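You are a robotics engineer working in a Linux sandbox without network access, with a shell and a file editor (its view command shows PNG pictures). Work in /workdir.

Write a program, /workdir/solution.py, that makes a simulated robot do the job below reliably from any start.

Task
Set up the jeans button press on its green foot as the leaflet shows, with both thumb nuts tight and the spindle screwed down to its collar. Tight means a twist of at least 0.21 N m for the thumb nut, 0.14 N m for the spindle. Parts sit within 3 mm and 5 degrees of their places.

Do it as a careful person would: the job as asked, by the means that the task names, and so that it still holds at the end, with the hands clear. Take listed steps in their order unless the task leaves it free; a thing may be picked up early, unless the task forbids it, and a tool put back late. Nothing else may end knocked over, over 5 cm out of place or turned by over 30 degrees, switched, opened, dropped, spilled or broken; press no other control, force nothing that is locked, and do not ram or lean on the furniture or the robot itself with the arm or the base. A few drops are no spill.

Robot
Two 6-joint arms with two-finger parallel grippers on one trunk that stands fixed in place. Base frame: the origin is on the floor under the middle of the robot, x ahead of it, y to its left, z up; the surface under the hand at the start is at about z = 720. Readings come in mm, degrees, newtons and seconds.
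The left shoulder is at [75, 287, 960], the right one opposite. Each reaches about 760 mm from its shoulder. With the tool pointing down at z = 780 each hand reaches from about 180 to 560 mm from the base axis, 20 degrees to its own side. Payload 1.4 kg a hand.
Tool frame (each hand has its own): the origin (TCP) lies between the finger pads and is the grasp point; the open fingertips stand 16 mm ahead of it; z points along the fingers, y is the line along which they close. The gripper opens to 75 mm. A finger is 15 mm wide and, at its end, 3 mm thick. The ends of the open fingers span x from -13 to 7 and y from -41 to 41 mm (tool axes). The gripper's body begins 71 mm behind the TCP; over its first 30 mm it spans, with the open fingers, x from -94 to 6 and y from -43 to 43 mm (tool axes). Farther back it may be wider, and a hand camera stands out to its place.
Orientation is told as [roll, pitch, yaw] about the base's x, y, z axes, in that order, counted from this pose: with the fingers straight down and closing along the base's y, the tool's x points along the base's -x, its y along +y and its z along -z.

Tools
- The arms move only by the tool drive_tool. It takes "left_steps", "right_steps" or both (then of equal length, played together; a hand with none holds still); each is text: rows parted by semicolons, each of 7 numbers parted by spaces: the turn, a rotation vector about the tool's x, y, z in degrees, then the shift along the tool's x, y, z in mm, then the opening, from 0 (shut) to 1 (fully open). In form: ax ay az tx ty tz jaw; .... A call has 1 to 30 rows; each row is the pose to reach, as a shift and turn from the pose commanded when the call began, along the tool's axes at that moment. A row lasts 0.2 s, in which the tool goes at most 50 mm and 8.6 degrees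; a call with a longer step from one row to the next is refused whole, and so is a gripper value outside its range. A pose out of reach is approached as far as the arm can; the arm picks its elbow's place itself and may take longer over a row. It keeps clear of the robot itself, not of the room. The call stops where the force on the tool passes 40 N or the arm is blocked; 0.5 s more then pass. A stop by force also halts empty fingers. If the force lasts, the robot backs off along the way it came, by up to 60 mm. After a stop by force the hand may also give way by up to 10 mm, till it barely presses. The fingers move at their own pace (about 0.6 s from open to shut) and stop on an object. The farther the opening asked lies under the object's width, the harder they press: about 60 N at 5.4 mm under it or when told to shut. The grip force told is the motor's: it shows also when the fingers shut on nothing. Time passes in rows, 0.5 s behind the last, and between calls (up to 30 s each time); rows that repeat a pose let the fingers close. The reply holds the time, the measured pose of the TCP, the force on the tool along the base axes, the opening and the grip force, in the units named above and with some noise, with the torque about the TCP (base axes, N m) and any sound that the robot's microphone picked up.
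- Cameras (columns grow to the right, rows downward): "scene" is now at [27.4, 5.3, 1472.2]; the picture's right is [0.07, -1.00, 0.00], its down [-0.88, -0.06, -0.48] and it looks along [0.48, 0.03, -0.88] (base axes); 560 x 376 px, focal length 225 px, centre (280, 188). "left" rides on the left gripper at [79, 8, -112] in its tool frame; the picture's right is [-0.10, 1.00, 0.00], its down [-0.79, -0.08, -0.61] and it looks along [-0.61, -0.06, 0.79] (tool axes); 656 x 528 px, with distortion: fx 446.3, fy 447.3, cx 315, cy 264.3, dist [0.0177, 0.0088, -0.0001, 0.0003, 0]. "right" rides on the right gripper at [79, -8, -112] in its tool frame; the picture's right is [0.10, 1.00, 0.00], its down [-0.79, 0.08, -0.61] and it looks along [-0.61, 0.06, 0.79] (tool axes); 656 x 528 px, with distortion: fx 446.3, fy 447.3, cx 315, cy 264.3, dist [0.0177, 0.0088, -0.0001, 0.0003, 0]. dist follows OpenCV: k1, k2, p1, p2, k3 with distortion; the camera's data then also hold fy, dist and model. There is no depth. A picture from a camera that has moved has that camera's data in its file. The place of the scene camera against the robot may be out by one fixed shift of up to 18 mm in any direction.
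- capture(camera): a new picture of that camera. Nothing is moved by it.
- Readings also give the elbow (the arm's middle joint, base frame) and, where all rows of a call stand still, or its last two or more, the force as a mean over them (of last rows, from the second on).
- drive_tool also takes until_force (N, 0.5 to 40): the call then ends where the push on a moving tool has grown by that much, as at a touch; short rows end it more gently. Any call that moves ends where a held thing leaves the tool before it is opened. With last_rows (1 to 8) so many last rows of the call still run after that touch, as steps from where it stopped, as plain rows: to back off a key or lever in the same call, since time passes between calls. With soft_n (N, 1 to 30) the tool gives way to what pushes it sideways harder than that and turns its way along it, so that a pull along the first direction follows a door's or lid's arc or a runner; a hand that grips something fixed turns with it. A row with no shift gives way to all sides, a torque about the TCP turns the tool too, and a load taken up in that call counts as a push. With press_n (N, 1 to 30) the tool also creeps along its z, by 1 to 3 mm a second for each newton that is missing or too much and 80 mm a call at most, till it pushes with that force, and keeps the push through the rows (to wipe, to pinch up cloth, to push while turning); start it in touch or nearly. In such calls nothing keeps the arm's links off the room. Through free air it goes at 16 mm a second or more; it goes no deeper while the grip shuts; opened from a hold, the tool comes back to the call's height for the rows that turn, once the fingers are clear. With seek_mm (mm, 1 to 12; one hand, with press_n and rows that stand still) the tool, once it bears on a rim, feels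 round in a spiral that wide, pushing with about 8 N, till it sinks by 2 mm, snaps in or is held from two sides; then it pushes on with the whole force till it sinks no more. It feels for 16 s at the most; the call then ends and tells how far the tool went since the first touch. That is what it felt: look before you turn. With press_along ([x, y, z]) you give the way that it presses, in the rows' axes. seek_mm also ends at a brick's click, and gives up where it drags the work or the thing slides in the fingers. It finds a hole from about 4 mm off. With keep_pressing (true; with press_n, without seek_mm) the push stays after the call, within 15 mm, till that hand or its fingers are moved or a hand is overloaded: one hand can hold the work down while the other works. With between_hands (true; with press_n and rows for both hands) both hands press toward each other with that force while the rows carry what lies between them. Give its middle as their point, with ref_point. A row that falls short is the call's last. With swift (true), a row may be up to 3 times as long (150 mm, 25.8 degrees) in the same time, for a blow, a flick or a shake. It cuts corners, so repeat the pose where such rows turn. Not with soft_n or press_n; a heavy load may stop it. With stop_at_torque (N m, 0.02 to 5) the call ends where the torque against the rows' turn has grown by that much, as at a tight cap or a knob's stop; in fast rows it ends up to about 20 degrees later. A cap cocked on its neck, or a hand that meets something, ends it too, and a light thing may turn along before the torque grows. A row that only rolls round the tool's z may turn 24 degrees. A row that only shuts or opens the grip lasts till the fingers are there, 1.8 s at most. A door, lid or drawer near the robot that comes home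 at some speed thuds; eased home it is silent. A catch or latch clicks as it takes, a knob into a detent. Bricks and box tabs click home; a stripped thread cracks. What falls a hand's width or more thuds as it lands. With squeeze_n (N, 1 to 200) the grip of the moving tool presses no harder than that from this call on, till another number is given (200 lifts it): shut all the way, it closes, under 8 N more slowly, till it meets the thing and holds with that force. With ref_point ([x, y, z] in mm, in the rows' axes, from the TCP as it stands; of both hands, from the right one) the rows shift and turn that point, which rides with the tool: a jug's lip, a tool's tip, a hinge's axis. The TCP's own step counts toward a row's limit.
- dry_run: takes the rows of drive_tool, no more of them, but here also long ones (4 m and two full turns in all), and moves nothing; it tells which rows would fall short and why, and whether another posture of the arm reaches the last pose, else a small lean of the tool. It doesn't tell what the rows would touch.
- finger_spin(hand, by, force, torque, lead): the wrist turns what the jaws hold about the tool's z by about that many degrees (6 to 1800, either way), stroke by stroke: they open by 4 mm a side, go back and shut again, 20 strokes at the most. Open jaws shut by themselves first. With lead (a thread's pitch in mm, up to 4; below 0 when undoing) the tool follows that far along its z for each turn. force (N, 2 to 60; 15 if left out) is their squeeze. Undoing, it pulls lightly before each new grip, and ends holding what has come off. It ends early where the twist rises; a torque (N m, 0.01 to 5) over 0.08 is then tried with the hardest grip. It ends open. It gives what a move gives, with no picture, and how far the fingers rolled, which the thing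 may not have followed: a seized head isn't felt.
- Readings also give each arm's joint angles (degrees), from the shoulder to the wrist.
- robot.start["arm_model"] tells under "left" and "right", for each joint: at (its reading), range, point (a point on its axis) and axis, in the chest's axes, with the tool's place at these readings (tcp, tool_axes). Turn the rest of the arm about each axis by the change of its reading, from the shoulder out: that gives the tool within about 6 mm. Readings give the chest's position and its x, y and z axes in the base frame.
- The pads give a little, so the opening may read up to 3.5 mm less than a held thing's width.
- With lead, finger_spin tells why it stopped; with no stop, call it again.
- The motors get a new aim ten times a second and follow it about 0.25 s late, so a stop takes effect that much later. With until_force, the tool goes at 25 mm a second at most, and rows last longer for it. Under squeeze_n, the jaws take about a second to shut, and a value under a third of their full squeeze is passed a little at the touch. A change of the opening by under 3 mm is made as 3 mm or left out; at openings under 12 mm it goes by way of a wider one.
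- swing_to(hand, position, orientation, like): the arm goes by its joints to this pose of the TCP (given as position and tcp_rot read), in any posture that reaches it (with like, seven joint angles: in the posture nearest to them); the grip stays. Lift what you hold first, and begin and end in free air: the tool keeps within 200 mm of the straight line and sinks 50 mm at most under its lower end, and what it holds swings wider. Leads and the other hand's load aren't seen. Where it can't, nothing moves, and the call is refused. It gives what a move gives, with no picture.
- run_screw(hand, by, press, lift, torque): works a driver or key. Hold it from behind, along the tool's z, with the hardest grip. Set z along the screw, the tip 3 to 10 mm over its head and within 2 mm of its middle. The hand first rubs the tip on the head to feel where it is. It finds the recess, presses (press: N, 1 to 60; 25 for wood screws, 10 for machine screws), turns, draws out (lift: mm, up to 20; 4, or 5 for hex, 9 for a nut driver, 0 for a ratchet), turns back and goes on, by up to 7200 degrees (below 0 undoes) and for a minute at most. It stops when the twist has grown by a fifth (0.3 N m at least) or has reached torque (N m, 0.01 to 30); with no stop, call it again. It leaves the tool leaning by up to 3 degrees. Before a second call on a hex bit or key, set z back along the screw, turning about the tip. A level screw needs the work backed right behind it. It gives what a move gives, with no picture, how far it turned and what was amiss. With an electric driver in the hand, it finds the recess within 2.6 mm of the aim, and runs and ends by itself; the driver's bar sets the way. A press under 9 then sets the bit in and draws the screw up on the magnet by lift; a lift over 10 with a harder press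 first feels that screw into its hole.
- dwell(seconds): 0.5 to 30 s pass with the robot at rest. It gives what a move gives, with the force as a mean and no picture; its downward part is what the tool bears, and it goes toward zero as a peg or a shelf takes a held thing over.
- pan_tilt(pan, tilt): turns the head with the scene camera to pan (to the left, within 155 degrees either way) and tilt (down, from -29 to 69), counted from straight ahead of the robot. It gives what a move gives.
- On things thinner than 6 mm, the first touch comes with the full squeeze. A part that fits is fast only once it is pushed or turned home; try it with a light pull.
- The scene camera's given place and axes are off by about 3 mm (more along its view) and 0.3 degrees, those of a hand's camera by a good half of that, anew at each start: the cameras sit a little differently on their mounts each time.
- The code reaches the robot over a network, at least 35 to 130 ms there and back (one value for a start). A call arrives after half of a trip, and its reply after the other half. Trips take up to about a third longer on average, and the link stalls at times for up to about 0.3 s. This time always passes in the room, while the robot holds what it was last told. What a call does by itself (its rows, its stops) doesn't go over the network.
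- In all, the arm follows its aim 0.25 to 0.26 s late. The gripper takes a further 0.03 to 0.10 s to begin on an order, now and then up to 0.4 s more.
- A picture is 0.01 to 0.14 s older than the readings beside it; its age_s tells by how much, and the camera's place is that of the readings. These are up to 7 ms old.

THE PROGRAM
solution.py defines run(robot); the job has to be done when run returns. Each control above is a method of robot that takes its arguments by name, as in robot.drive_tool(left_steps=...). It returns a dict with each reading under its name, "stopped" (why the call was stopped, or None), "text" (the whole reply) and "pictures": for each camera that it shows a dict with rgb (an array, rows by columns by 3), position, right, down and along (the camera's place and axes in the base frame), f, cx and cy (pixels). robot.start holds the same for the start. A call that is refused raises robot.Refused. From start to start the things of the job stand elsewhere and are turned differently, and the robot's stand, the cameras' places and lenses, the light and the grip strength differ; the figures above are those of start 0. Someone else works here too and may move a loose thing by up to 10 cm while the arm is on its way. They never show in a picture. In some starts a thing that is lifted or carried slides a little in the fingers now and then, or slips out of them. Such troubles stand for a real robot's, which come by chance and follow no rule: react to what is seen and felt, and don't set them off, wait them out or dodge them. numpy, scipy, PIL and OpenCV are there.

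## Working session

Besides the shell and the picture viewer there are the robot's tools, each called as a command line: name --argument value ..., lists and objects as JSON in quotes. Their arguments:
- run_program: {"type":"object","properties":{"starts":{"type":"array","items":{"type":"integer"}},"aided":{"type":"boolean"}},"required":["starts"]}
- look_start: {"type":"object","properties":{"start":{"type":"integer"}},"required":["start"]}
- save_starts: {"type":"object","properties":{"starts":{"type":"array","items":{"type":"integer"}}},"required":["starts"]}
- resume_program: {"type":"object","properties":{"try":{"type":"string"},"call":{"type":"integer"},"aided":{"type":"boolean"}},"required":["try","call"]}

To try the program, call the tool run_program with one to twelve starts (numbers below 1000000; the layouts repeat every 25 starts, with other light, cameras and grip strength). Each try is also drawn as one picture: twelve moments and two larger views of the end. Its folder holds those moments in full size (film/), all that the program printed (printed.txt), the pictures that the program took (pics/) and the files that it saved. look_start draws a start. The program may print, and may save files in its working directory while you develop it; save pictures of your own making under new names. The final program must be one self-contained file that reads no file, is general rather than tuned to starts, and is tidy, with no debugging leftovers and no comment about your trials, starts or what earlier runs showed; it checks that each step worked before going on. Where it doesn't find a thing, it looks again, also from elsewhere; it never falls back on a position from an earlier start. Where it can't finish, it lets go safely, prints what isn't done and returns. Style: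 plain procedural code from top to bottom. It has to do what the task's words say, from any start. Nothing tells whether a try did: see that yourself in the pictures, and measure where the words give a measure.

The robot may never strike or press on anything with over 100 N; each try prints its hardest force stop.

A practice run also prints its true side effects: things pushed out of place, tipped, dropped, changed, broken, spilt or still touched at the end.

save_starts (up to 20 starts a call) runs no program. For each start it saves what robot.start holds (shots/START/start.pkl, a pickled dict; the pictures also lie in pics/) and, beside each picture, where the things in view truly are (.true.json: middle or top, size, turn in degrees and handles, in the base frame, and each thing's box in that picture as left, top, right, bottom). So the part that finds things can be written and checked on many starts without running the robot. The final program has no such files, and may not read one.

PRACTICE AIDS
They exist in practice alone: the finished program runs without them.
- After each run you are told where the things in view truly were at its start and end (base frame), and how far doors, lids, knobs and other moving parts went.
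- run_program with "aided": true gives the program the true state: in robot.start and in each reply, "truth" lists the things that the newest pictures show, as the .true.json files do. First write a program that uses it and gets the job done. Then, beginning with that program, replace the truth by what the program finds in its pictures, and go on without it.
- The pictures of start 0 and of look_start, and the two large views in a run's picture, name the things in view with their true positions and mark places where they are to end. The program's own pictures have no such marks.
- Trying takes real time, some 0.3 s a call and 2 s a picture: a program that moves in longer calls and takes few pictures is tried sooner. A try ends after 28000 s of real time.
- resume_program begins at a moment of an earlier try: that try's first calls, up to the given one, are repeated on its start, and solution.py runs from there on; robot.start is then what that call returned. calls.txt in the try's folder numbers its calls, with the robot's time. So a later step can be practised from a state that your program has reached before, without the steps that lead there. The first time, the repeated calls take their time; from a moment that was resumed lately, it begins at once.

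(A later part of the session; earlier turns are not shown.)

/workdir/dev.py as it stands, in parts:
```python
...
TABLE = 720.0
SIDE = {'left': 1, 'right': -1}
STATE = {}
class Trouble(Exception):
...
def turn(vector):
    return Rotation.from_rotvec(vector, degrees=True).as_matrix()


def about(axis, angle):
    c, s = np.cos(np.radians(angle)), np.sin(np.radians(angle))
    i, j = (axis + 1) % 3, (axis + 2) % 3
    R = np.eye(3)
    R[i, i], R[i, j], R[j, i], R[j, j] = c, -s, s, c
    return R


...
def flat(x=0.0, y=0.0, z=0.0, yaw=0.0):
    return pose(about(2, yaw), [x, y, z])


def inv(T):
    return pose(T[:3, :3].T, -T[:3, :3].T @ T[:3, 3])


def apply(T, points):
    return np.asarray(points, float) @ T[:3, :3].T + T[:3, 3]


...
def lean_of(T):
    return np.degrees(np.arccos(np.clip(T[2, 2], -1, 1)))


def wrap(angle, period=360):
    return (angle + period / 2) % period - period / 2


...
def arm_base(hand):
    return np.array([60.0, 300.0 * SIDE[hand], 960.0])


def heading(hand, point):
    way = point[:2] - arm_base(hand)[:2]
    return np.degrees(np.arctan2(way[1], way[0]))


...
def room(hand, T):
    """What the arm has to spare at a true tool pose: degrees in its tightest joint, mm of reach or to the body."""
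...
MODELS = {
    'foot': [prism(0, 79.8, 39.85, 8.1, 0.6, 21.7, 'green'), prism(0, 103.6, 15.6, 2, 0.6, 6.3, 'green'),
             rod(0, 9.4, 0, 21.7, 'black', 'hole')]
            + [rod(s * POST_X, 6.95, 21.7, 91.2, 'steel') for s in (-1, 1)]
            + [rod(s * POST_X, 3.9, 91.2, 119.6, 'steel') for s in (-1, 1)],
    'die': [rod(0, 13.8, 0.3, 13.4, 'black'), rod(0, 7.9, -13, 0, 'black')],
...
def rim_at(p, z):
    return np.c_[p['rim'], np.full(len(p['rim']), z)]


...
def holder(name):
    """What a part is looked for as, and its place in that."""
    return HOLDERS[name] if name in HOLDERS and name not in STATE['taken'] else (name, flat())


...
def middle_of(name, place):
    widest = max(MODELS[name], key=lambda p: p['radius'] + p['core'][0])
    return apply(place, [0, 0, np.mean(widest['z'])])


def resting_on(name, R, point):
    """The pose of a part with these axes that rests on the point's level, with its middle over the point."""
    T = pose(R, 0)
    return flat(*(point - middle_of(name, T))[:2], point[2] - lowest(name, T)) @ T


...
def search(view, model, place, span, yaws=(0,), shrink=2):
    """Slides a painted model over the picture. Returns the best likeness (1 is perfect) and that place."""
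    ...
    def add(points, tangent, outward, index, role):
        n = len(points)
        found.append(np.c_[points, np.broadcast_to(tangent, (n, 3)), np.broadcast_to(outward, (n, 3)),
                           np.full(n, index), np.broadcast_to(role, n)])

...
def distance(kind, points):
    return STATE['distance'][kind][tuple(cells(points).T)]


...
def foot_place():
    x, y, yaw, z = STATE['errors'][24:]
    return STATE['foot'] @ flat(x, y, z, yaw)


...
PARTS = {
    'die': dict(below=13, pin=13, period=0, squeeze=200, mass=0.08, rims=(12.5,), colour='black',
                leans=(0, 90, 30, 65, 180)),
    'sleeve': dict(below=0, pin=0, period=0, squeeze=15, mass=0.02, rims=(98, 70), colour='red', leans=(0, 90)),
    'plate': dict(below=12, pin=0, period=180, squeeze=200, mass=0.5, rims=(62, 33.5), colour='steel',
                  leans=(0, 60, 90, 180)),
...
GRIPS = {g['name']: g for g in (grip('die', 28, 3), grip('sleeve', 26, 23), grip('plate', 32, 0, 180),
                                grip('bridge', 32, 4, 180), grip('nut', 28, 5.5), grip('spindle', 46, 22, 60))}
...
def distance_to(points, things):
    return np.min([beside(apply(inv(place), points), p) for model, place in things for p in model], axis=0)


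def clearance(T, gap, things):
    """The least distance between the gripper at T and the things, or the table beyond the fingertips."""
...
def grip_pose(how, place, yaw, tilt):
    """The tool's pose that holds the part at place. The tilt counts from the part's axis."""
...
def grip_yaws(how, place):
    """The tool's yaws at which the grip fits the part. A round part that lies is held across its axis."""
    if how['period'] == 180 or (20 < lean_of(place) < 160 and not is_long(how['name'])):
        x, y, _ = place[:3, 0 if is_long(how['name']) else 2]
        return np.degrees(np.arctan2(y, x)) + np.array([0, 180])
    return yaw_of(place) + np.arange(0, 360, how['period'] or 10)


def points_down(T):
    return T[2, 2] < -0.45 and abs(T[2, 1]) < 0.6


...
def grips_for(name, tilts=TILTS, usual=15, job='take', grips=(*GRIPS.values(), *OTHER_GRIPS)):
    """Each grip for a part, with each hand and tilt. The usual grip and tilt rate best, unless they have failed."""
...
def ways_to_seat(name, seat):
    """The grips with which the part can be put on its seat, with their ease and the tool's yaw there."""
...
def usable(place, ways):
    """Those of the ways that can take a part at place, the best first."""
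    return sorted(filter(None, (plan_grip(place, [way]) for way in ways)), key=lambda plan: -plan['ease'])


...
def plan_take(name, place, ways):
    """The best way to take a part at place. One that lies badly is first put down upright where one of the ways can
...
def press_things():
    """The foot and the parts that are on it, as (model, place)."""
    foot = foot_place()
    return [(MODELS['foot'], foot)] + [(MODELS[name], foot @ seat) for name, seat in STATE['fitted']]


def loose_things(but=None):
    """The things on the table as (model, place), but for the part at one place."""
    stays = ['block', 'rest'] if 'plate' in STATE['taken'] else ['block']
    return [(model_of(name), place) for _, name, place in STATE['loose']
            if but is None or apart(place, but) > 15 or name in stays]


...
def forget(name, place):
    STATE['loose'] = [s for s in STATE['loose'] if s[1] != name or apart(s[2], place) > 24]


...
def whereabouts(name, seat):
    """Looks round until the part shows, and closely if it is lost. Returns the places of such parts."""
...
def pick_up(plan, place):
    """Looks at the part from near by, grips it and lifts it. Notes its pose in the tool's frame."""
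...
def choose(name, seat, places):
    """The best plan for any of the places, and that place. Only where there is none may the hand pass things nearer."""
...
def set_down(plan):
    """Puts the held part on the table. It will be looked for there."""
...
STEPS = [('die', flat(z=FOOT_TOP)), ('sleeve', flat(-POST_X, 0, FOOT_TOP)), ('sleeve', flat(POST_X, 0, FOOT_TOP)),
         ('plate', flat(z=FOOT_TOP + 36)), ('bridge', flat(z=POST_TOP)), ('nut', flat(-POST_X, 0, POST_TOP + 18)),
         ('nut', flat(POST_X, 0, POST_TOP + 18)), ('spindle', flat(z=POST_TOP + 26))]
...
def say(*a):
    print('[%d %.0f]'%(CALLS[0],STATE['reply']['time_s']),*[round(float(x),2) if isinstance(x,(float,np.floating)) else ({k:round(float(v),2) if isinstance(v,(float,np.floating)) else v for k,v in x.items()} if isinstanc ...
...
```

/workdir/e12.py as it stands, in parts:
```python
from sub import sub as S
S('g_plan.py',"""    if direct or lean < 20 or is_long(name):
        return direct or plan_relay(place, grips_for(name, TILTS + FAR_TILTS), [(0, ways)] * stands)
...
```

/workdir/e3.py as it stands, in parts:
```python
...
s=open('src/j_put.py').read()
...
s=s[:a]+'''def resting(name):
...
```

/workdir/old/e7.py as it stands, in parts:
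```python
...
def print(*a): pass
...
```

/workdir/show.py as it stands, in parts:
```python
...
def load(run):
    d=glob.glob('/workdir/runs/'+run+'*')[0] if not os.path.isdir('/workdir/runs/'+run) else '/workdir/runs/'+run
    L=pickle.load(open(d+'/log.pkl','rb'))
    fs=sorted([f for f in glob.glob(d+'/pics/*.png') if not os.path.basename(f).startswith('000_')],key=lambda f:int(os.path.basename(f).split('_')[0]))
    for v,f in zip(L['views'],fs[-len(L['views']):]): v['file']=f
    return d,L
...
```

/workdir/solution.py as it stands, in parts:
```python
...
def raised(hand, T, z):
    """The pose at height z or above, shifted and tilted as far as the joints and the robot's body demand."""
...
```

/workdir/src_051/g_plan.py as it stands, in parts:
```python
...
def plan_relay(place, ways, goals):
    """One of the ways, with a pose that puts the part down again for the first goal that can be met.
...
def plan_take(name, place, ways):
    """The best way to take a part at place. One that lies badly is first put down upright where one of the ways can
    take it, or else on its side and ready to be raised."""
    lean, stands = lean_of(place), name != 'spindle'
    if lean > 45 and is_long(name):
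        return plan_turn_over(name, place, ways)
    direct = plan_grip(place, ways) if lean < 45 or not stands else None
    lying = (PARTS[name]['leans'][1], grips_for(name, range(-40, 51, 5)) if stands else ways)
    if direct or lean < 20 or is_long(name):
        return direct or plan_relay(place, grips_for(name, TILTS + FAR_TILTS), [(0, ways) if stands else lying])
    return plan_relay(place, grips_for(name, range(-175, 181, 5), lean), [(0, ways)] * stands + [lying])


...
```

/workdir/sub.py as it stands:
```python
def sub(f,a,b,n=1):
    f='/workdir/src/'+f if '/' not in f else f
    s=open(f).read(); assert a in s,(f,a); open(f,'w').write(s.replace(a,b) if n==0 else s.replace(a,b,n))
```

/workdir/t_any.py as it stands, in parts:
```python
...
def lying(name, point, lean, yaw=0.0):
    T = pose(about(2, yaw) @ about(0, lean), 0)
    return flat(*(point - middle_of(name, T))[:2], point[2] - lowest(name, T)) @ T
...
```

```bash
cd /workdir && cat > t_up.py <<'EOF'
from dev import *
import dev,time,sys
dev.say=lambda *a:None
L=pickle.load(open('runs/054_start224/log.pkl','rb'))
STATE.update(pickle.loads(L['snaps'][635])); STATE['distance']=L['state']['distance']; STATE['clouds']={}; STATE['tried']=dict(take=[],turn=[])
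STATE['taken'].add('spindle')
name,seat=STEPS[-1]
def place_at(x,y,yaw): return resting_on(name,about(2,yaw)@about(0,179),np.array([x,y,TABLE]))
if __name__=='__main__':
  ways=ways_to_seat(name,seat); print(len(ways))
  for x,y in ((230,-326),(260,-280),(300,-250),(330,-220)):
    for yaw in (-81,-51):
        P=place_at(x,y,yaw); t=time.time()
        G=grips_for(name, range(-175, 181, 5), lean_of(P)); U=usable(P,G)
        p=plan_take(name,P,ways)
        print(x,y,yaw,'usable',[(u['hand'][0],u['tilt'],round(u['yaw']),round(u['ease'],2)) for u in U[:6]],len(U),'plan',p and (p['tilt'],round(p['yaw'])),round(time.time()-t,1))
  P=place_at(230,-326,-81); things=press_things()+loose_things(but=P); how=GRIPS[name]
  for hand in SIDE:
    for tilt in (120,135,150,165,180,-165,-150,-135,-120):
      out=[]
      for yaw in grip_yaws(how,P):
        T=grip_pose(how,P,yaw,tilt)
        out.append('%4d:%4d/%4d/%4d%s'%(wrap(yaw-heading(hand,P[:3,3])),room(hand,T),room(hand,flat(z=70)@T),clearance(T,64,things),'' if points_down(T) else '!'))
      print(hand[0],tilt,' '.join(out))
EOF
python3 t_up.py
```

```text
15
230 -326 -81 usable [('r', 160, 399, np.float64(0.75)), ('r', 155, 399, np.float64(0.68)), ('r', 150, 399, np.float64(0.6)), ('r', 165, 399, np.float64(0.56)), ('r', 145, 399, np.float64(0.47)), ('r', 170, 399, np.float64(0.3))] 6 plan None 0.5
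230 -326 -51 usable [('r', 160, 369, np.float64(0.61)), ('r', 165, 429, np.float64(0.47)), ('r', 155, 429, np.float64(0.47)), ('r', 150, 429, np.float64(0.44)), ('r', 145, 429, np.float64(0.39)), ('l', -130, 249, np.float64(0.11))] 6 plan None 0.6
260 -280 -81 usable [('r', 170, 339, np.float64(0.91)), ('r', 165, 339, np.float64(0.85)), ('r', 175, 399, np.float64(0.78)), ('r', 160, 399, np.float64(0.77)), ('r', 180, 279, np.float64(0.7)), ('r', 155, 399, np.float64(0.69))] 20 plan (-125, 279) 0.8
260 -280 -51 usable [('r', 175, 309, np.float64(0.9)), ('r', 165, 369, np.float64(0.89)), ('r', 180, 309, np.float64(0.87)), ('r', 170, 309, np.float64(0.86)), ('r', -175, 309, np.float64(0.77)), ('r', 160, 429, np.float64(0.73))] 15 plan None 0.8
300 -250 -81 usable [('r', 180, 399, np.float64(0.95)), ('r', -175, 399, np.float64(0.95)), ('r', 175, 399, np.float64(0.95)), ('r', -170, 399, np.float64(0.91)), ('r', 170, 399, np.float64(0.91)), ('r', 165, 399, np.float64(0.85))] 22 plan (-125, 279) 0.9
300 -250 -51 usable [('r', 180, 369, np.float64(0.99)), ('r', 175, 369, np.float64(0.99)), ('r', 170, 369, np.float64(0.95)), ('r', -175, 429, np.float64(0.9)), ('r', 165, 369, np.float64(0.89)), ('r', -170, 429, np.float64(0.86))] 25 plan (-125, 429) 1.2
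330 -220 -81 usable [('r', 180, 399, np.float64(0.96)), ('r', -175, 399, np.float64(0.95)), ('r', 175, 399, np.float64(0.93)), ('r', -170, 399, np.float64(0.92)), ('r', 170, 339, np.float64(0.89)), ('r', -165, 399, np.float64(0.86))] 26 plan (-125, 339) 1.2
330 -220 -51 usable [('r', -175, 369, np.float64(0.98)), ('r', -170, 369, np.float64(0.94)), ('r', 180, 309, np.float64(0.89)), ('r', -165, 369, np.float64(0.88)), ('r', 175, 309, np.float64(0.88)), ('r', 170, 309, np.float64(0.84))] 26 plan (-125, 429) 1.3
l 120  173: -64/ -64/ -43 -126: -20/ -84/ -41  -66: -20/ -20/ -41   -6: -20/ -20/ -43   53: -20/ -20/ -44  113: -20/ -20/ -44
l 135  173: -63/ -63/ -15 -126: -20/ -20/ -13  -66: -20/ -20/ -13   -6: -20/ -20/ -15   53: -20/ -20/ -16  113: -20/ -20/ -16
l 150  173: -61/ -61/  13 -126: -20/ -20/  15  -66: -20/ -20/  -8   -6: -20/ -20/  -8   53: -20/ -20/  -3  113: -20/ -20/   8
l 165  173: -20/ -20/   2 -126: -20/ -20/  17  -66: -20/ -20/  -8   -6: -20/ -20/  -8   53: -20/ -20/   5  113: -20/ -20/  11
l 180  173: -20/ -20/  -8 -126: -20/ -20/  12  -66: -20/ -20/  -8   -6: -20/ -20/  -8   53: -20/ -20/   9  113: -20/ -20/  -8
l -165  173: -20/ -20/  -8 -126: -20/ -20/  12  -66: -20/ -20/  -8   -6: -20/ -20/  -8   53: -20/ -20/   9  113: -20/ -20/  -8
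l -150  173: -20/ -20/  -8 -126: -20/ -20/   9  -66: -20/ -20/  -1   -6: -20/ -20/  12   53: -20/ -20/  12  113: -20/ -20/  -8
l -135  173: -20/ -20/  -8 -126: -20/ -20/  -3  -66: -20/ -20/  20   -6: -15/ -10/  22   53: -20/ -20/   9  113: -20/ -20/  -8
l -120  173: -20/ -20/ -17 -126: -20/ -20/ -20  -66: -20/ -20/ -20   -6: -19/ -16/ -17   53: -20/ -20/ -15  113: -20/ -20/ -15
r 120  107: -24/ -24/ -43  167: -84/ -84/ -41 -132: -79/ -79/ -41  -72:   4/   4/ -43  -12:   0/  -5/ -44   47:   8/   1/ -44
r 135  107: -23/ -23/ -15  167:-188/ -84/ -13 -132: -75/ -75/ -13  -72:   3/   3/ -15  -12:  16/   7/ -16   47:  24/  14/ -16
r 150  107: -22/ -21/  13  167: -82/ -81/  15 -132: -67/ -67/  -8  -72:   2/   2/  -8  -12:  32/  20/  -3   47:  33/  25/   8
r 165  107: -19/ -18/   2  167: -66/ -62/  17 -132: -56/ -52/  -8  -72:   0/   0/  -8  -12:  12/  33/   5   47:  14/  31/  11
r 180  107: -15/ -11/  -8  167: -49/ -49/  12 -132: -41/ -33/  -8  -72:  -3/   0/  -8  -12: -18/  13/   9   47: -20/  21/  -8
r -165  107: -12/  -4/  -8  167: -54/ -54/  12 -132: -24/ -23/  -8  -72:  -6/   0/  -8  -12: -27/ -13/   9   47: -27/  11/  -8
r -150  107: -11/ -11/  -8  167: -57/ -57/   9 -132: -35/ -35/  -1  -72: -10/  -2/  12  -12: -27/ -27/  12   47: -27/ -13/  -8
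r -135  107: -27/ -27/  -8  167: -60/ -60/  -3 -132: -46/ -46/  20  -72: -14/  -7/  22  -12: -42/ -27/   9   47: -30/ -27/  -8
r -120  107: -41/ -41/ -17  167: -62/ -62/ -20 -132: -54/ -54/ -20  -72: -21/ -21/ -17  -12:-170/ -56/ -15   47: -46/ -40/ -15
```

```bash
cd /workdir && cat > t_mc.py <<'EOF'
"""Monte Carlo of the planner on dropped parts: python3 t_mc.py PARITY N"""
from dev import *
import dev,time,sys,glob,re,collections
dev.say=lambda *a:None
rng=np.random.default_rng(int(sys.argv[1])); N=int(sys.argv[2])
only=sys.argv[3].split(',') if len(sys.argv)>3 else None
dirs=sorted(glob.glob('runs/049_start*')+glob.glob('runs/050_start*')+['runs/054_start224'])[int(sys.argv[1])%2::2]
REST={'die':(90,90,180,0),'sleeve':(0,90),'plate':(60,90,180),'bridge':(0,90,180),'nut':(0,180,90),'spindle':(107,77,180)}
count=collections.Counter(); fails=collections.Counter()
def settle(name,T):
    lean=lean_of(T); target=min(PARTS[name]['leans'],key=lambda l:abs(l-lean))
    z=T[:3,2]; ax=np.cross([0,0,1],z); n=np.linalg.norm(ax)
    R=turn(ax/n*(target-lean))@T[:3,:3] if n>1e-6 else T[:3,:3]
    return resting_on(name,R,np.r_[middle_of(name,T)[:2],TABLE])
for d in dirs:
    L=pickle.load(open(d+'/log.pkl','rb')); text=open(d+'/debug.txt').read()
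    starts=[None]+[int(c) for c in re.findall(r'\[(\d+) \d+\] FITTED',text)]
    starts[0]=int(re.search(r'\[(\d+) \d+\] errors',text).group(1))
    for k,(name,seat) in enumerate(STEPS):
        if k>=len(starts) or (only and name not in only): continue
        STATE.clear(); STATE.update(pickle.loads(L['snaps'][starts[k]+2])); STATE['distance']=L['state']['distance']; STATE['clouds']={}
        wanted,inside=holder(name); own=[s for s in STATE['loose'] if s[1]==wanted]
        if not own: continue
        home=(own[0][2]@inside)[:3,3]
        if wanted==name: STATE['loose'].remove(own[0]) if False else STATE.update(loose=[s for s in STATE['loose'] if s is not own[0]])
        STATE['taken'].add(name); STATE['tried']=dict(take=[],turn=[])
        for n in range(N):
            for _ in range(50):
                f=rng.choice([0,rng.uniform()]); p=home+(foot_place()[:3,3]-home)*f+np.r_[rng.normal(0,55,2),0]; p[2]=TABLE
                lean=rng.choice(REST[name]); P=resting_on(name,about(2,rng.uniform(0,360))@about(0,lean),p)
                pts=apply(P,np.vstack([rim_at(q,z) for q in MODELS[name] for z in q['z']]))
                if distance_to(pts,press_things()+loose_things()).min()>0 and distance('edge',pts).min()>3 and distance('thing',pts).min()>0: break
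            else: continue
            first=P; why='loops'; near=distance_to(pts,press_things()+loose_things()).min()
            for rnd in range(5):
                try: plan,_=choose(name,seat,[P])
                except Trouble: why='none%d'%rnd; break
                if 'down' not in plan: why=None; break
                T=grip_pose(plan['how'],P,plan['yaw'],plan['tilt']); P=settle(name,plan['down']@inv(T)@P)
            count[name,lean]+=1
            if why:
                fails[name,lean]+=1; m=middle_of(name,first)
                print(d[-3:],name,lean,why,m[:2].round(),'reach',round(min(np.hypot(*(m-arm_base(h))[:2]) for h in SIDE)),'near',round(near),flush=True)
for k in sorted(count): print('SUM',k[0],k[1],fails[k],count[k])
EOF
(time timeout 560 python3 t_mc.py 0 2 > mc0.txt 2>&1 &  timeout 560 python3 t_mc.py 1 2 > mc1.txt 2>&1; wait) 2>&1 | grep real; cat mc0.txt mc1.txt | grep -v SUM | sort -k2,3 | head -90; cat mc0.txt mc1.txt | awk '/SUM/{f[$2" "$3]+=$4;c[$2" "$3]+=$5}END{for(k in c)print k,f[k]"/"c[k]}' | sort
```

```text
real	7m30.348s
105 die 90 none0 [ 512. -305.] reach 452 near 7
115 die 90 none0 [477.  60.] reach 481 near 9
119 die 90 none0 [ 374. -151.] reach 348 near 3
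120 die 90 none0 [621. -68.] reach 607 near 1
123 die 90 none0 [503. -98.] reach 487 near 4
124 die 90 none0 [383. -64.] reach 400 near 2
113 nut 0 none0 [704.  49.] reach 691 near 124
113 nut 180 none0 [583.  71.] reach 571 near 3
116 nut 180 none0 [535. -19.] reach 552 near 3
119 nut 180 none0 [524.  28.] reach 538 near 8
103 nut 90 none0 [598.  20.] reach 607 near 12
104 nut 90 none0 [745. -68.] reach 723 near 256
105 nut 90 none0 [433.  -5.] reach 476 near 4
109 nut 90 none0 [670.  49.] reach 660 near 106
110 nut 90 none0 [630.  62.] reach 617 near 61
118 nut 90 none0 [451.  59.] reach 460 near 4
123 nut 90 none0 [609. -53.] reach 602 near 33
123 plate 180 none0 [766. -14.] reach 762 near 23
124 plate 180 none0 [668. -40.] reach 661 near 7
102 plate 60 none0 [560. 338.] reach 502 near 93
105 plate 60 loops [569. 130.] reach 537 near 6
106 plate 60 none0 [637. 187.] reach 588 near 7
112 plate 60 none0 [404. 494.] reach 394 near 15
114 plate 90 none0 [ 596. -152.] reach 556 near 31
120 plate 90 none0 [714. 355.] reach 657 near 13
224 plate 90 none0 [862. -11.] reach 852 near 25
224 plate 90 none0 [898. -73.] reach 868 near 56
124 sleeve 0 none0 [777.  50.] reach 759 near 57
224 sleeve 0 none0 [756.  39.] reach 743 near 50
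103 sleeve 90 none0 [685. 381.] reach 630 near 119
110 sleeve 90 none0 [571.  38.] reach 574 near 0
113 sleeve 90 none0 [670. 229.] reach 614 near 75
116 sleeve 90 none0 [676.  92.] reach 650 near 78
124 sleeve 90 none0 [739.  -6.] reach 740 near 0
124 sleeve 90 none0 [784.  94.] reach 753 near 92
101 spindle 107 none0 [ 677. -270.] reach 618 near 92
109 spindle 107 none0 [ 618. -272.] reach 559 near 76
110 spindle 107 none0 [584.  26.] reach 591 near 5
121 spindle 107 none0 [ 463. -139.] reach 434 near 3
224 spindle 107 none0 [ 324. -514.] reach 340 near 45
106 spindle 180 none0 [ 673. -211.] reach 620 near 111
115 spindle 180 none0 [ 629. -153.] reach 587 near 8
116 spindle 180 none0 [ 505. -301.] reach 445 near 7
106 spindle 77 none0 [577.  -1.] reach 597 near 13
113 spindle 77 none0 [608.   3.] reach 624 near 20
bridge 0 0/20
bridge 180 0/15
bridge 90 0/15
die 0 0/10
die 180 0/11
die 90 6/29
nut 0 1/36
nut 180 3/31
nut 90 7/29
plate 180 2/9
plate 60 4/23
plate 90 4/18
sleeve 0 2/47
sleeve 90 6/53
spindle 107 5/18
spindle 180 3/18
spindle 77 2/12
```

```bash
cd /workdir && python3 - <<'EOF'
from sub import sub
sub('g_plan.py','''    take it, or else on its side and ready to be raised."""''','''    take it, or else on its side and ready to be raised, or else as it lies but with more room."""''')
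sub('g_plan.py',"lean), [(0, ways)] * stands + [lying])","lean), [(0, ways)] * stands + [lying, (lean, [])])")
s=open('t_mc.py').read()
s=s.replace("            first=P; why='loops'","            if os.environ.get('REDO') and str(middle_of(name,P)[:2].round()) not in OLD: continue\n            first=P; why='loops'").replace("count=collections.Counter()","import os; OLD=open('mc0.txt').read()+open('mc1.txt').read()\ncount=collections.Counter()")
open('t_mc.py','w').write(s)
EOF
python3 build.py; cp final_051.py solution.py; export REDO=1; (timeout 560 python3 t_mc.py 0 2 > mc2.txt 2>&1 &  timeout 560 python3 t_mc.py 1 2 > mc3.txt 2>&1; wait); cat mc2.txt mc3.txt | grep -v SUM | sort -k2,3 | head -90; cat mc2.txt mc3.txt | awk '/SUM/{f[$2" "$3]+=$4;c[$2" "$3]+=$5}END{for(k in c)print k,f[k]"/"c[k]}' | sort
```

```text
2237 lines
105 die 90 none0 [ 512. -305.] reach 452 near 7
115 die 90 none0 [477.  60.] reach 481 near 9
119 die 90 none0 [ 374. -151.] reach 348 near 3
120 die 90 none0 [621. -68.] reach 607 near 1
123 die 90 none0 [503. -98.] reach 487 near 4
124 die 90 none0 [383. -64.] reach 400 near 2
113 nut 0 none0 [704.  49.] reach 691 near 124
103 nut 90 none0 [598.  20.] reach 607 near 12
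104 nut 90 none0 [745. -68.] reach 723 near 256
105 nut 90 none0 [433.  -5.] reach 476 near 4
109 nut 90 none0 [670.  49.] reach 660 near 106
110 nut 90 none0 [630.  62.] reach 617 near 61
118 nut 90 none0 [451.  59.] reach 460 near 4
123 nut 90 none0 [609. -53.] reach 602 near 33
123 plate 180 none0 [766. -14.] reach 762 near 23
124 plate 180 none0 [668. -40.] reach 661 near 7
102 plate 60 none0 [560. 338.] reach 502 near 93
105 plate 60 loops [569. 130.] reach 537 near 6
106 plate 60 none0 [637. 187.] reach 588 near 7
112 plate 60 none0 [404. 494.] reach 394 near 15
114 plate 90 none0 [ 596. -152.] reach 556 near 31
120 plate 90 none0 [714. 355.] reach 657 near 13
224 plate 90 none0 [862. -11.] reach 852 near 25
224 plate 90 none0 [898. -73.] reach 868 near 56
124 sleeve 0 none0 [777.  50.] reach 759 near 57
224 sleeve 0 none0 [756.  39.] reach 743 near 50
103 sleeve 90 none0 [685. 381.] reach 630 near 119
110 sleeve 90 none0 [571.  38.] reach 574 near 0
113 sleeve 90 none0 [670. 229.] reach 614 near 75
116 sleeve 90 none0 [676.  92.] reach 650 near 78
124 sleeve 90 none0 [739.  -6.] reach 740 near 0
124 sleeve 90 none0 [784.  94.] reach 753 near 92
101 spindle 107 none0 [ 677. -270.] reach 618 near 92
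109 spindle 107 none0 [ 618. -272.] reach 559 near 76
110 spindle 107 none0 [584.  26.] reach 591 near 5
121 spindle 107 none0 [ 463. -139.] reach 434 near 3
224 spindle 107 none0 [ 324. -514.] reach 340 near 45
106 spindle 180 loops [ 673. -211.] reach 620 near 111
115 spindle 180 loops [ 629. -153.] reach 587 near 8
116 spindle 180 loops [ 505. -301.] reach 445 near 7
106 spindle 77 none0 [577.  -1.] reach 597 near 13
113 spindle 77 none0 [608.   3.] reach 624 near 20
die 90 6/6
nut 0 1/1
nut 180 0/3
nut 90 7/7
plate 180 2/2
plate 60 4/4
plate 90 4/4
sleeve 0 2/2
sleeve 90 6/6
spindle 107 5/5
spindle 180 3/3
spindle 77 2/2
```

```bash
cd /workdir && cat > t_up2.py <<'EOF'
from dev import *
import dev,time,sys,re,glob
dev.say=lambda *a:None
def settle(name,T):
    lean=lean_of(T); target=min(PARTS[name]['leans'],key=lambda l:abs(l-lean))
    z=T[:3,2]; ax=np.cross([0,0,1],z); n=np.linalg.norm(ax)
    R=turn(ax/n*(target-lean))@T[:3,:3] if n>1e-6 else T[:3,:3]
    return resting_on(name,R,np.r_[middle_of(name,T)[:2],TABLE])
for d,x,y in (('054_start224',230,-326),('049_start106',673,-211),('050_start115',629,-153),('050_start116',505,-301)):
    d='runs/'+d; L=pickle.load(open(d+'/log.pkl','rb')); c=int(re.findall(r'\[(\d+) \d+\] FITTED nut',open(d+'/debug.txt').read())[-1])
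    STATE.clear(); STATE.update(pickle.loads(L['snaps'][c+2])); STATE['distance']=L['state']['distance']; STATE['clouds']={}; STATE['tried']=dict(take=[],turn=[])
    STATE['taken'].add('spindle'); name,seat=STEPS[-1]
    print(d,[(w['hand'][0],w['tilt'],round(w['ease'],2)) for w in ways_to_seat(name,seat)])
    for yaw in (-81,-61,-41):
        P=resting_on(name,about(2,yaw)@about(0,179),np.array([x,y,TABLE])); out=''
        for rnd in range(5):
            try: plan,_=choose(name,seat,[P])
            except Trouble: out+=' NONE'; break
            out+=' | %s%d'%(plan['hand'][0],plan['tilt'])
            if 'down' not in plan: out+=' OK'; break
            T=grip_pose(plan['how'],P,plan['yaw'],plan['tilt']); P=settle(name,plan['down']@inv(T)@P); out+=' ->%s@%d'%(middle_of(name,P)[:2].round(),lean_of(P))
        print('  ',yaw,out)
EOF
python3 t_up2.py
```

```text
runs/054_start224 [('l', 35, np.float64(0.52)), ('l', 40, np.float64(0.72)), ('l', 45, np.float64(0.64)), ('l', 50, np.float64(0.57)), ('l', 55, np.float64(0.5)), ('r', 10, np.float64(0.43)), ('r', 15, np.float64(0.74)), ('r', 20, np.float64(0.98)), ('r', 25, np.float64(0.94)), ('r', 30, np.float64(0.87)), ('r', 35, np.float64(0.8)), ('r', 40, np.float64(0.72)), ('r', 45, np.float64(0.64)), ('r', 50, np.float64(0.56)), ('r', 55, np.float64(0.5))]
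   -81  | r160 ->[380. -30.]@180 | r-175 ->[380. -30.]@180 | r-175 ->[380. -30.]@179 | r-175 ->[380. -30.]@179 | r-175 ->[380. -30.]@179
   -61  | r160 ->[380. -30.]@180 | r-175 ->[380. -30.]@180 | r-175 ->[380. -30.]@180 | r-175 ->[380. -30.]@179 | r-175 ->[380. -30.]@179
   -41  | r165 ->[380. -30.]@180 | r-175 ->[380. -30.]@180 | r-175 ->[380. -30.]@180 | r-175 ->[380. -30.]@180 | r-175 ->[380. -30.]@180Traceback (most recent call last):
  File "/workdir/t_up2.py", line 13, in <module>
    print(d,[(w['hand'][0],w['tilt'],round(w['ease'],2)) for w in ways_to_seat(name,seat)])
                                                                  ~~~~~~~~~~~~^^^^^^^^^^^
  File "/workdir/dev.py", line 1127, in ways_to_seat
    rating, yaw = best_yaw(hand, free, flat(z=3) @ seat, tilt, rise, how['release'], things)
                  ~~~~~~~~^^^^^^^^^^^^^^^^^^^^^^^^^^^^^^^^^^^^^^^^^^^^^^^^^^^^^^^^^^^^^^^^^^
  File "/workdir/dev.py", line 1087, in best_yaw
    rating = ease(hand, T, rise, how['width'] + spare_gap, things) if off < 135 else 0
             ~~~~^^^^^^^^^^^^^^^^^^^^^^^^^^^^^^^^^^^^^^^^^^^^^^^^^
  File "/workdir/dev.py", line 1068, in ease
    free = clearance(T, gap, things) + STATE['nearer']
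                                       ~~~~~^^^^^^^^^^
KeyError: 'nearer'
```

```bash
cd /workdir && python3 - <<'EOF'
from sub import sub
sub('g_plan.py',"""    return plan_relay(place, grips_for(name, range(-175, 181, 5), lean), [(0, ways)] * stands + [lying, (lean, [])])
""","""    grips = grips_for(name, range(-175, 181, 5), lean)
    tipping = [way for way in grips if abs(way['tilt']) < lying[0] + 55]
    return plan_relay(place, grips, [(0, ways)] * stands + [lying, (lean, tipping)])
""")
EOF
python3 build.py; cp final_051.py solution.py; sed -i "s/STATE\['taken'\].add('spindle');/STATE['taken'].add('spindle'); STATE['nearer']=0.0;/" t_up2.py; time python3 t_up2.py | cut -c1-200
```

```text
2239 lines
runs/054_start224 [('l', 35, np.float64(0.52)), ('l', 40, np.float64(0.72)), ('l', 45, np.float64(0.64)), ('l', 50, np.float64(0.57)), ('l', 55, np.float64(0.5)), ('r', 10, np.float64(0.43)), ('r', 15
   -81  | r160 ->[380. -30.]@180 | r-175 ->[380. -30.]@180 | r-175 ->[380. -30.]@179 | r-175 ->[380. -30.]@179 | r-175 ->[380. -30.]@179
   -61  | r160 ->[380. -30.]@180 | r-175 ->[380. -30.]@180 | r-175 ->[380. -30.]@180 | r-175 ->[380. -30.]@179 | r-175 ->[380. -30.]@179
   -41  | r165 ->[380. -30.]@180 | r-175 ->[380. -30.]@180 | r-175 ->[380. -30.]@180 | r-175 ->[380. -30.]@180 | r-175 ->[380. -30.]@180
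runs/049_start106 [('l', 20, np.float64(0.8)), ('l', 25, np.float64(0.94)), ('l', 30, np.float64(0.88)), ('l', 35, np.float64(0.8)), ('l', 40, np.float64(0.72)), ('l', 45, np.float64(0.64)), ('l', 50,
   -81  | r-140 ->[380. -60.]@180 | r180 ->[380. -60.]@180 | r180 ->[380. -60.]@180 | r180 ->[380. -60.]@180 | r180 ->[380. -60.]@180
   -61  | r-140 ->[380. -60.]@180 | r180 ->[380. -60.]@180 | r180 ->[380. -60.]@180 | r180 ->[380. -60.]@180 | r180 ->[380. -60.]@180
   -41  | r-140 ->[380. -60.]@180 | r180 ->[380. -60.]@180 | r180 ->[380. -60.]@180 | r180 ->[380. -60.]@180 | r180 ->[380. -60.]@180
runs/050_start115 [('l', 5, np.float64(0.26)), ('l', 10, np.float64(0.56)), ('l', 15, np.float64(0.84)), ('l', 20, np.float64(0.98)), ('l', 25, np.float64(0.93)), ('l', 30, np.float64(0.87)), ('l', 35
   -81  | r-145 ->[ 350. -150.]@180 | r180 ->[ 350. -150.]@180 | r180 ->[ 350. -150.]@180 | r180 ->[ 350. -150.]@180 | r180 ->[ 350. -150.]@180
   -61  | r-145 ->[ 350. -150.]@180 | r180 ->[ 350. -150.]@180 | r180 ->[ 350. -150.]@180 | r180 ->[ 350. -150.]@180 | r180 ->[ 350. -150.]@180
   -41  | r-140 ->[ 350. -150.]@180 | r180 ->[ 350. -150.]@180 | r180 ->[ 350. -150.]@180 | r180 ->[ 350. -150.]@180 | r180 ->[ 350. -150.]@180
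runs/050_start116 [('l', 20, np.float64(0.63)), ('l', 25, np.float64(0.92)), ('l', 30, np.float64(0.88)), ('l', 35, np.float64(0.8)), ('l', 40, np.float64(0.72)), ('l', 45, np.float64(0.64)), ('l', 50
   -81  | r-170 ->[350. -90.]@180 | r180 ->[350. -90.]@180 | r180 ->[350. -90.]@180 | r180 ->[350. -90.]@180 | r180 ->[350. -90.]@180
   -61  | r-175 ->[350. -90.]@180 | r180 ->[350. -90.]@180 | r180 ->[350. -90.]@180 | r180 ->[350. -90.]@180 | r180 ->[350. -90.]@180
   -41  | r-170 ->[350. -90.]@180 | r180 ->[350. -90.]@180 | r180 ->[350. -90.]@180 | r180 ->[350. -90.]@180 | r180 ->[350. -90.]@180
real	1m31.672s
user	1m30.633s
sys	0m0.095s
```

```bash
cd /workdir && python3 - <<'EOF'
from sub import sub
sub('g_plan.py',"""    grips = grips_for(name, range(-175, 181, 5), lean)
    tipping = [way for way in grips if abs(way['tilt']) < lying[0] + 55]
    return plan_relay(place, grips, [(0, ways)] * stands + [lying, (lean, tipping)])
""","""    anyhow = [(rest, []) for rest in PARTS[name]['leans'] if 85 < rest < lean + 12]
    return plan_relay(place, grips_for(name, range(-175, 181, 5), lean), [(0, ways)] * stands + [lying] + anyhow)
""")
sub('g_plan.py','''    take it, or else on its side and ready to be raised, or else as it lies but with more room."""''','''    take it, or else on its side and ready to be raised, or else anyhow, where it has more room."""''')
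EOF
python3 build.py; cp final_051.py solution.py; time python3 t_up2.py | cut -c1-200
```

```text
2238 lines
runs/054_start224 [('l', 35, np.float64(0.52)), ('l', 40, np.float64(0.72)), ('l', 45, np.float64(0.64)), ('l', 50, np.float64(0.57)), ('l', 55, np.float64(0.5)), ('r', 10, np.float64(0.43)), ('r', 15
   -81  | r160 ->[380. -30.]@106 | r110 ->[380. -30.]@77 | l55 OK
   -61  | r160 ->[380. -30.]@106 | r110 ->[380. -30.]@77 | l55 OK
   -41  | r165 ->[380. -30.]@107 | r110 ->[380. -30.]@77 | l55 OK
runs/049_start106 [('l', 20, np.float64(0.8)), ('l', 25, np.float64(0.94)), ('l', 30, np.float64(0.88)), ('l', 35, np.float64(0.8)), ('l', 40, np.float64(0.72)), ('l', 45, np.float64(0.64)), ('l', 50,
   -81  | r-140 ->[380. -60.]@107 | l-100 ->[410. 270.]@77 | l40 OK
   -61  | r-140 ->[380. -60.]@107 | l-100 ->[410. 270.]@77 | l40 OK
   -41  | r-140 ->[380. -60.]@107 | l-100 ->[410. 270.]@77 | l40 OK
runs/050_start115 [('l', 5, np.float64(0.26)), ('l', 10, np.float64(0.56)), ('l', 15, np.float64(0.84)), ('l', 20, np.float64(0.98)), ('l', 25, np.float64(0.93)), ('l', 30, np.float64(0.87)), ('l', 35
   -81  | r-145 ->[ 350. -150.]@107 | r-105 ->[ 350. -150.]@77 | r40 OK
   -61  | r-145 ->[ 350. -150.]@107 | r-105 ->[ 350. -150.]@77 | r40 OK
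   -41  | r-140 ->[ 350. -150.]@107 | r-105 ->[ 350. -150.]@77 | r40 OK
runs/050_start116 [('l', 20, np.float64(0.63)), ('l', 25, np.float64(0.92)), ('l', 30, np.float64(0.88)), ('l', 35, np.float64(0.8)), ('l', 40, np.float64(0.72)), ('l', 45, np.float64(0.64)), ('l', 50
   -81  | r-155 ->[350. -90.]@107 | l-95 ->[380. 210.]@77 | l40 OK
   -61  | r-175 ->[350. -90.]@180 | r170 ->[350. -90.]@106 | r105 ->[350. -90.]@77 | l45 OK
   -41  | r-155 ->[350. -90.]@107 | l-95 ->[380. 210.]@77 | l40 OK
real	0m28.154s
user	0m27.994s
sys	0m0.133s
```

```bash
cd /workdir; cat x17.py
```

```text
_take = take
SPOILED = set()
def take(name, seat):
    k = len(STATE['fitted'])
    rng = np.random.default_rng(int(abs(STATE['errors'][0]) * 1e5) + k)
    if k in DROPS and k not in SPOILED:
        SPOILED.add(k)
        goals = {'die': [[90], [90, 180]], 'sleeve': [[90]], 'nut': [[90], [90, 180], [90, 180]], 'spindle': [[77], [107], [107, 180]]}[name]
        goals = goals[rng.integers(len(goals))]
        for goal in goals:
            places = whereabouts(name, seat)
            place = places[rng.integers(len(places))]
            plan = plan_relay(place, grips_for(name, range(-175, 181, 5), lean_of(place) + 20), [(goal, [])])
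            say('UPSET', name, goal, plan and (plan['hand'], plan['tilt']))
            if plan:
                pick_up(plan, place); set_down(plan)
        say('UPSET DONE', name, goals); print('upset', name, goals)
    return _take(name, seat)
def screw_down(name, seat, rise):
    pass
DROPS = (0, 1, 2, 5, 6, 7)
```

```bash
cd /workdir && cat > x20.py <<'EOF'

_take = take
SPOILED = set()
def take(name, seat):
    k = len(STATE['fitted'])
    rng = np.random.default_rng(int(abs(STATE['errors'][0]) * 1e5) + k)
    if k in (5, 7) and k not in SPOILED:
        SPOILED.add(k)
        goals, twin = {'nut': [90, 180], 'spindle': [107, 180]}[name], None
        for goal in goals:
            places = whereabouts(name, seat)
            place = places[0]
            twin = places[1] if len(places) > 1 else twin
            plan = plan_relay(place, grips_for(name, range(-175, 181, 5), lean_of(place) + 20), [(goal, [])])
            say('UPSET', name, goal, plan and (plan['hand'], plan['tilt']))
            if plan:
                pick_up(plan, place); set_down(plan)
        flag = name == 'nut' and rng.uniform() < 0.6
        say('UPSET DONE', name, goals, flag); print('upset', name, 'flag', flag, 'twin', twin is not None)
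        if flag: STATE['dropped'] = 'nut'
        if twin is not None: STATE['astray'] = twin; forget(name, twin)
    return _take(name, seat)
def screw_down(name, seat, rise):
    pass
EOF
python3 build.py x20.py
```

```text
2262 lines
```

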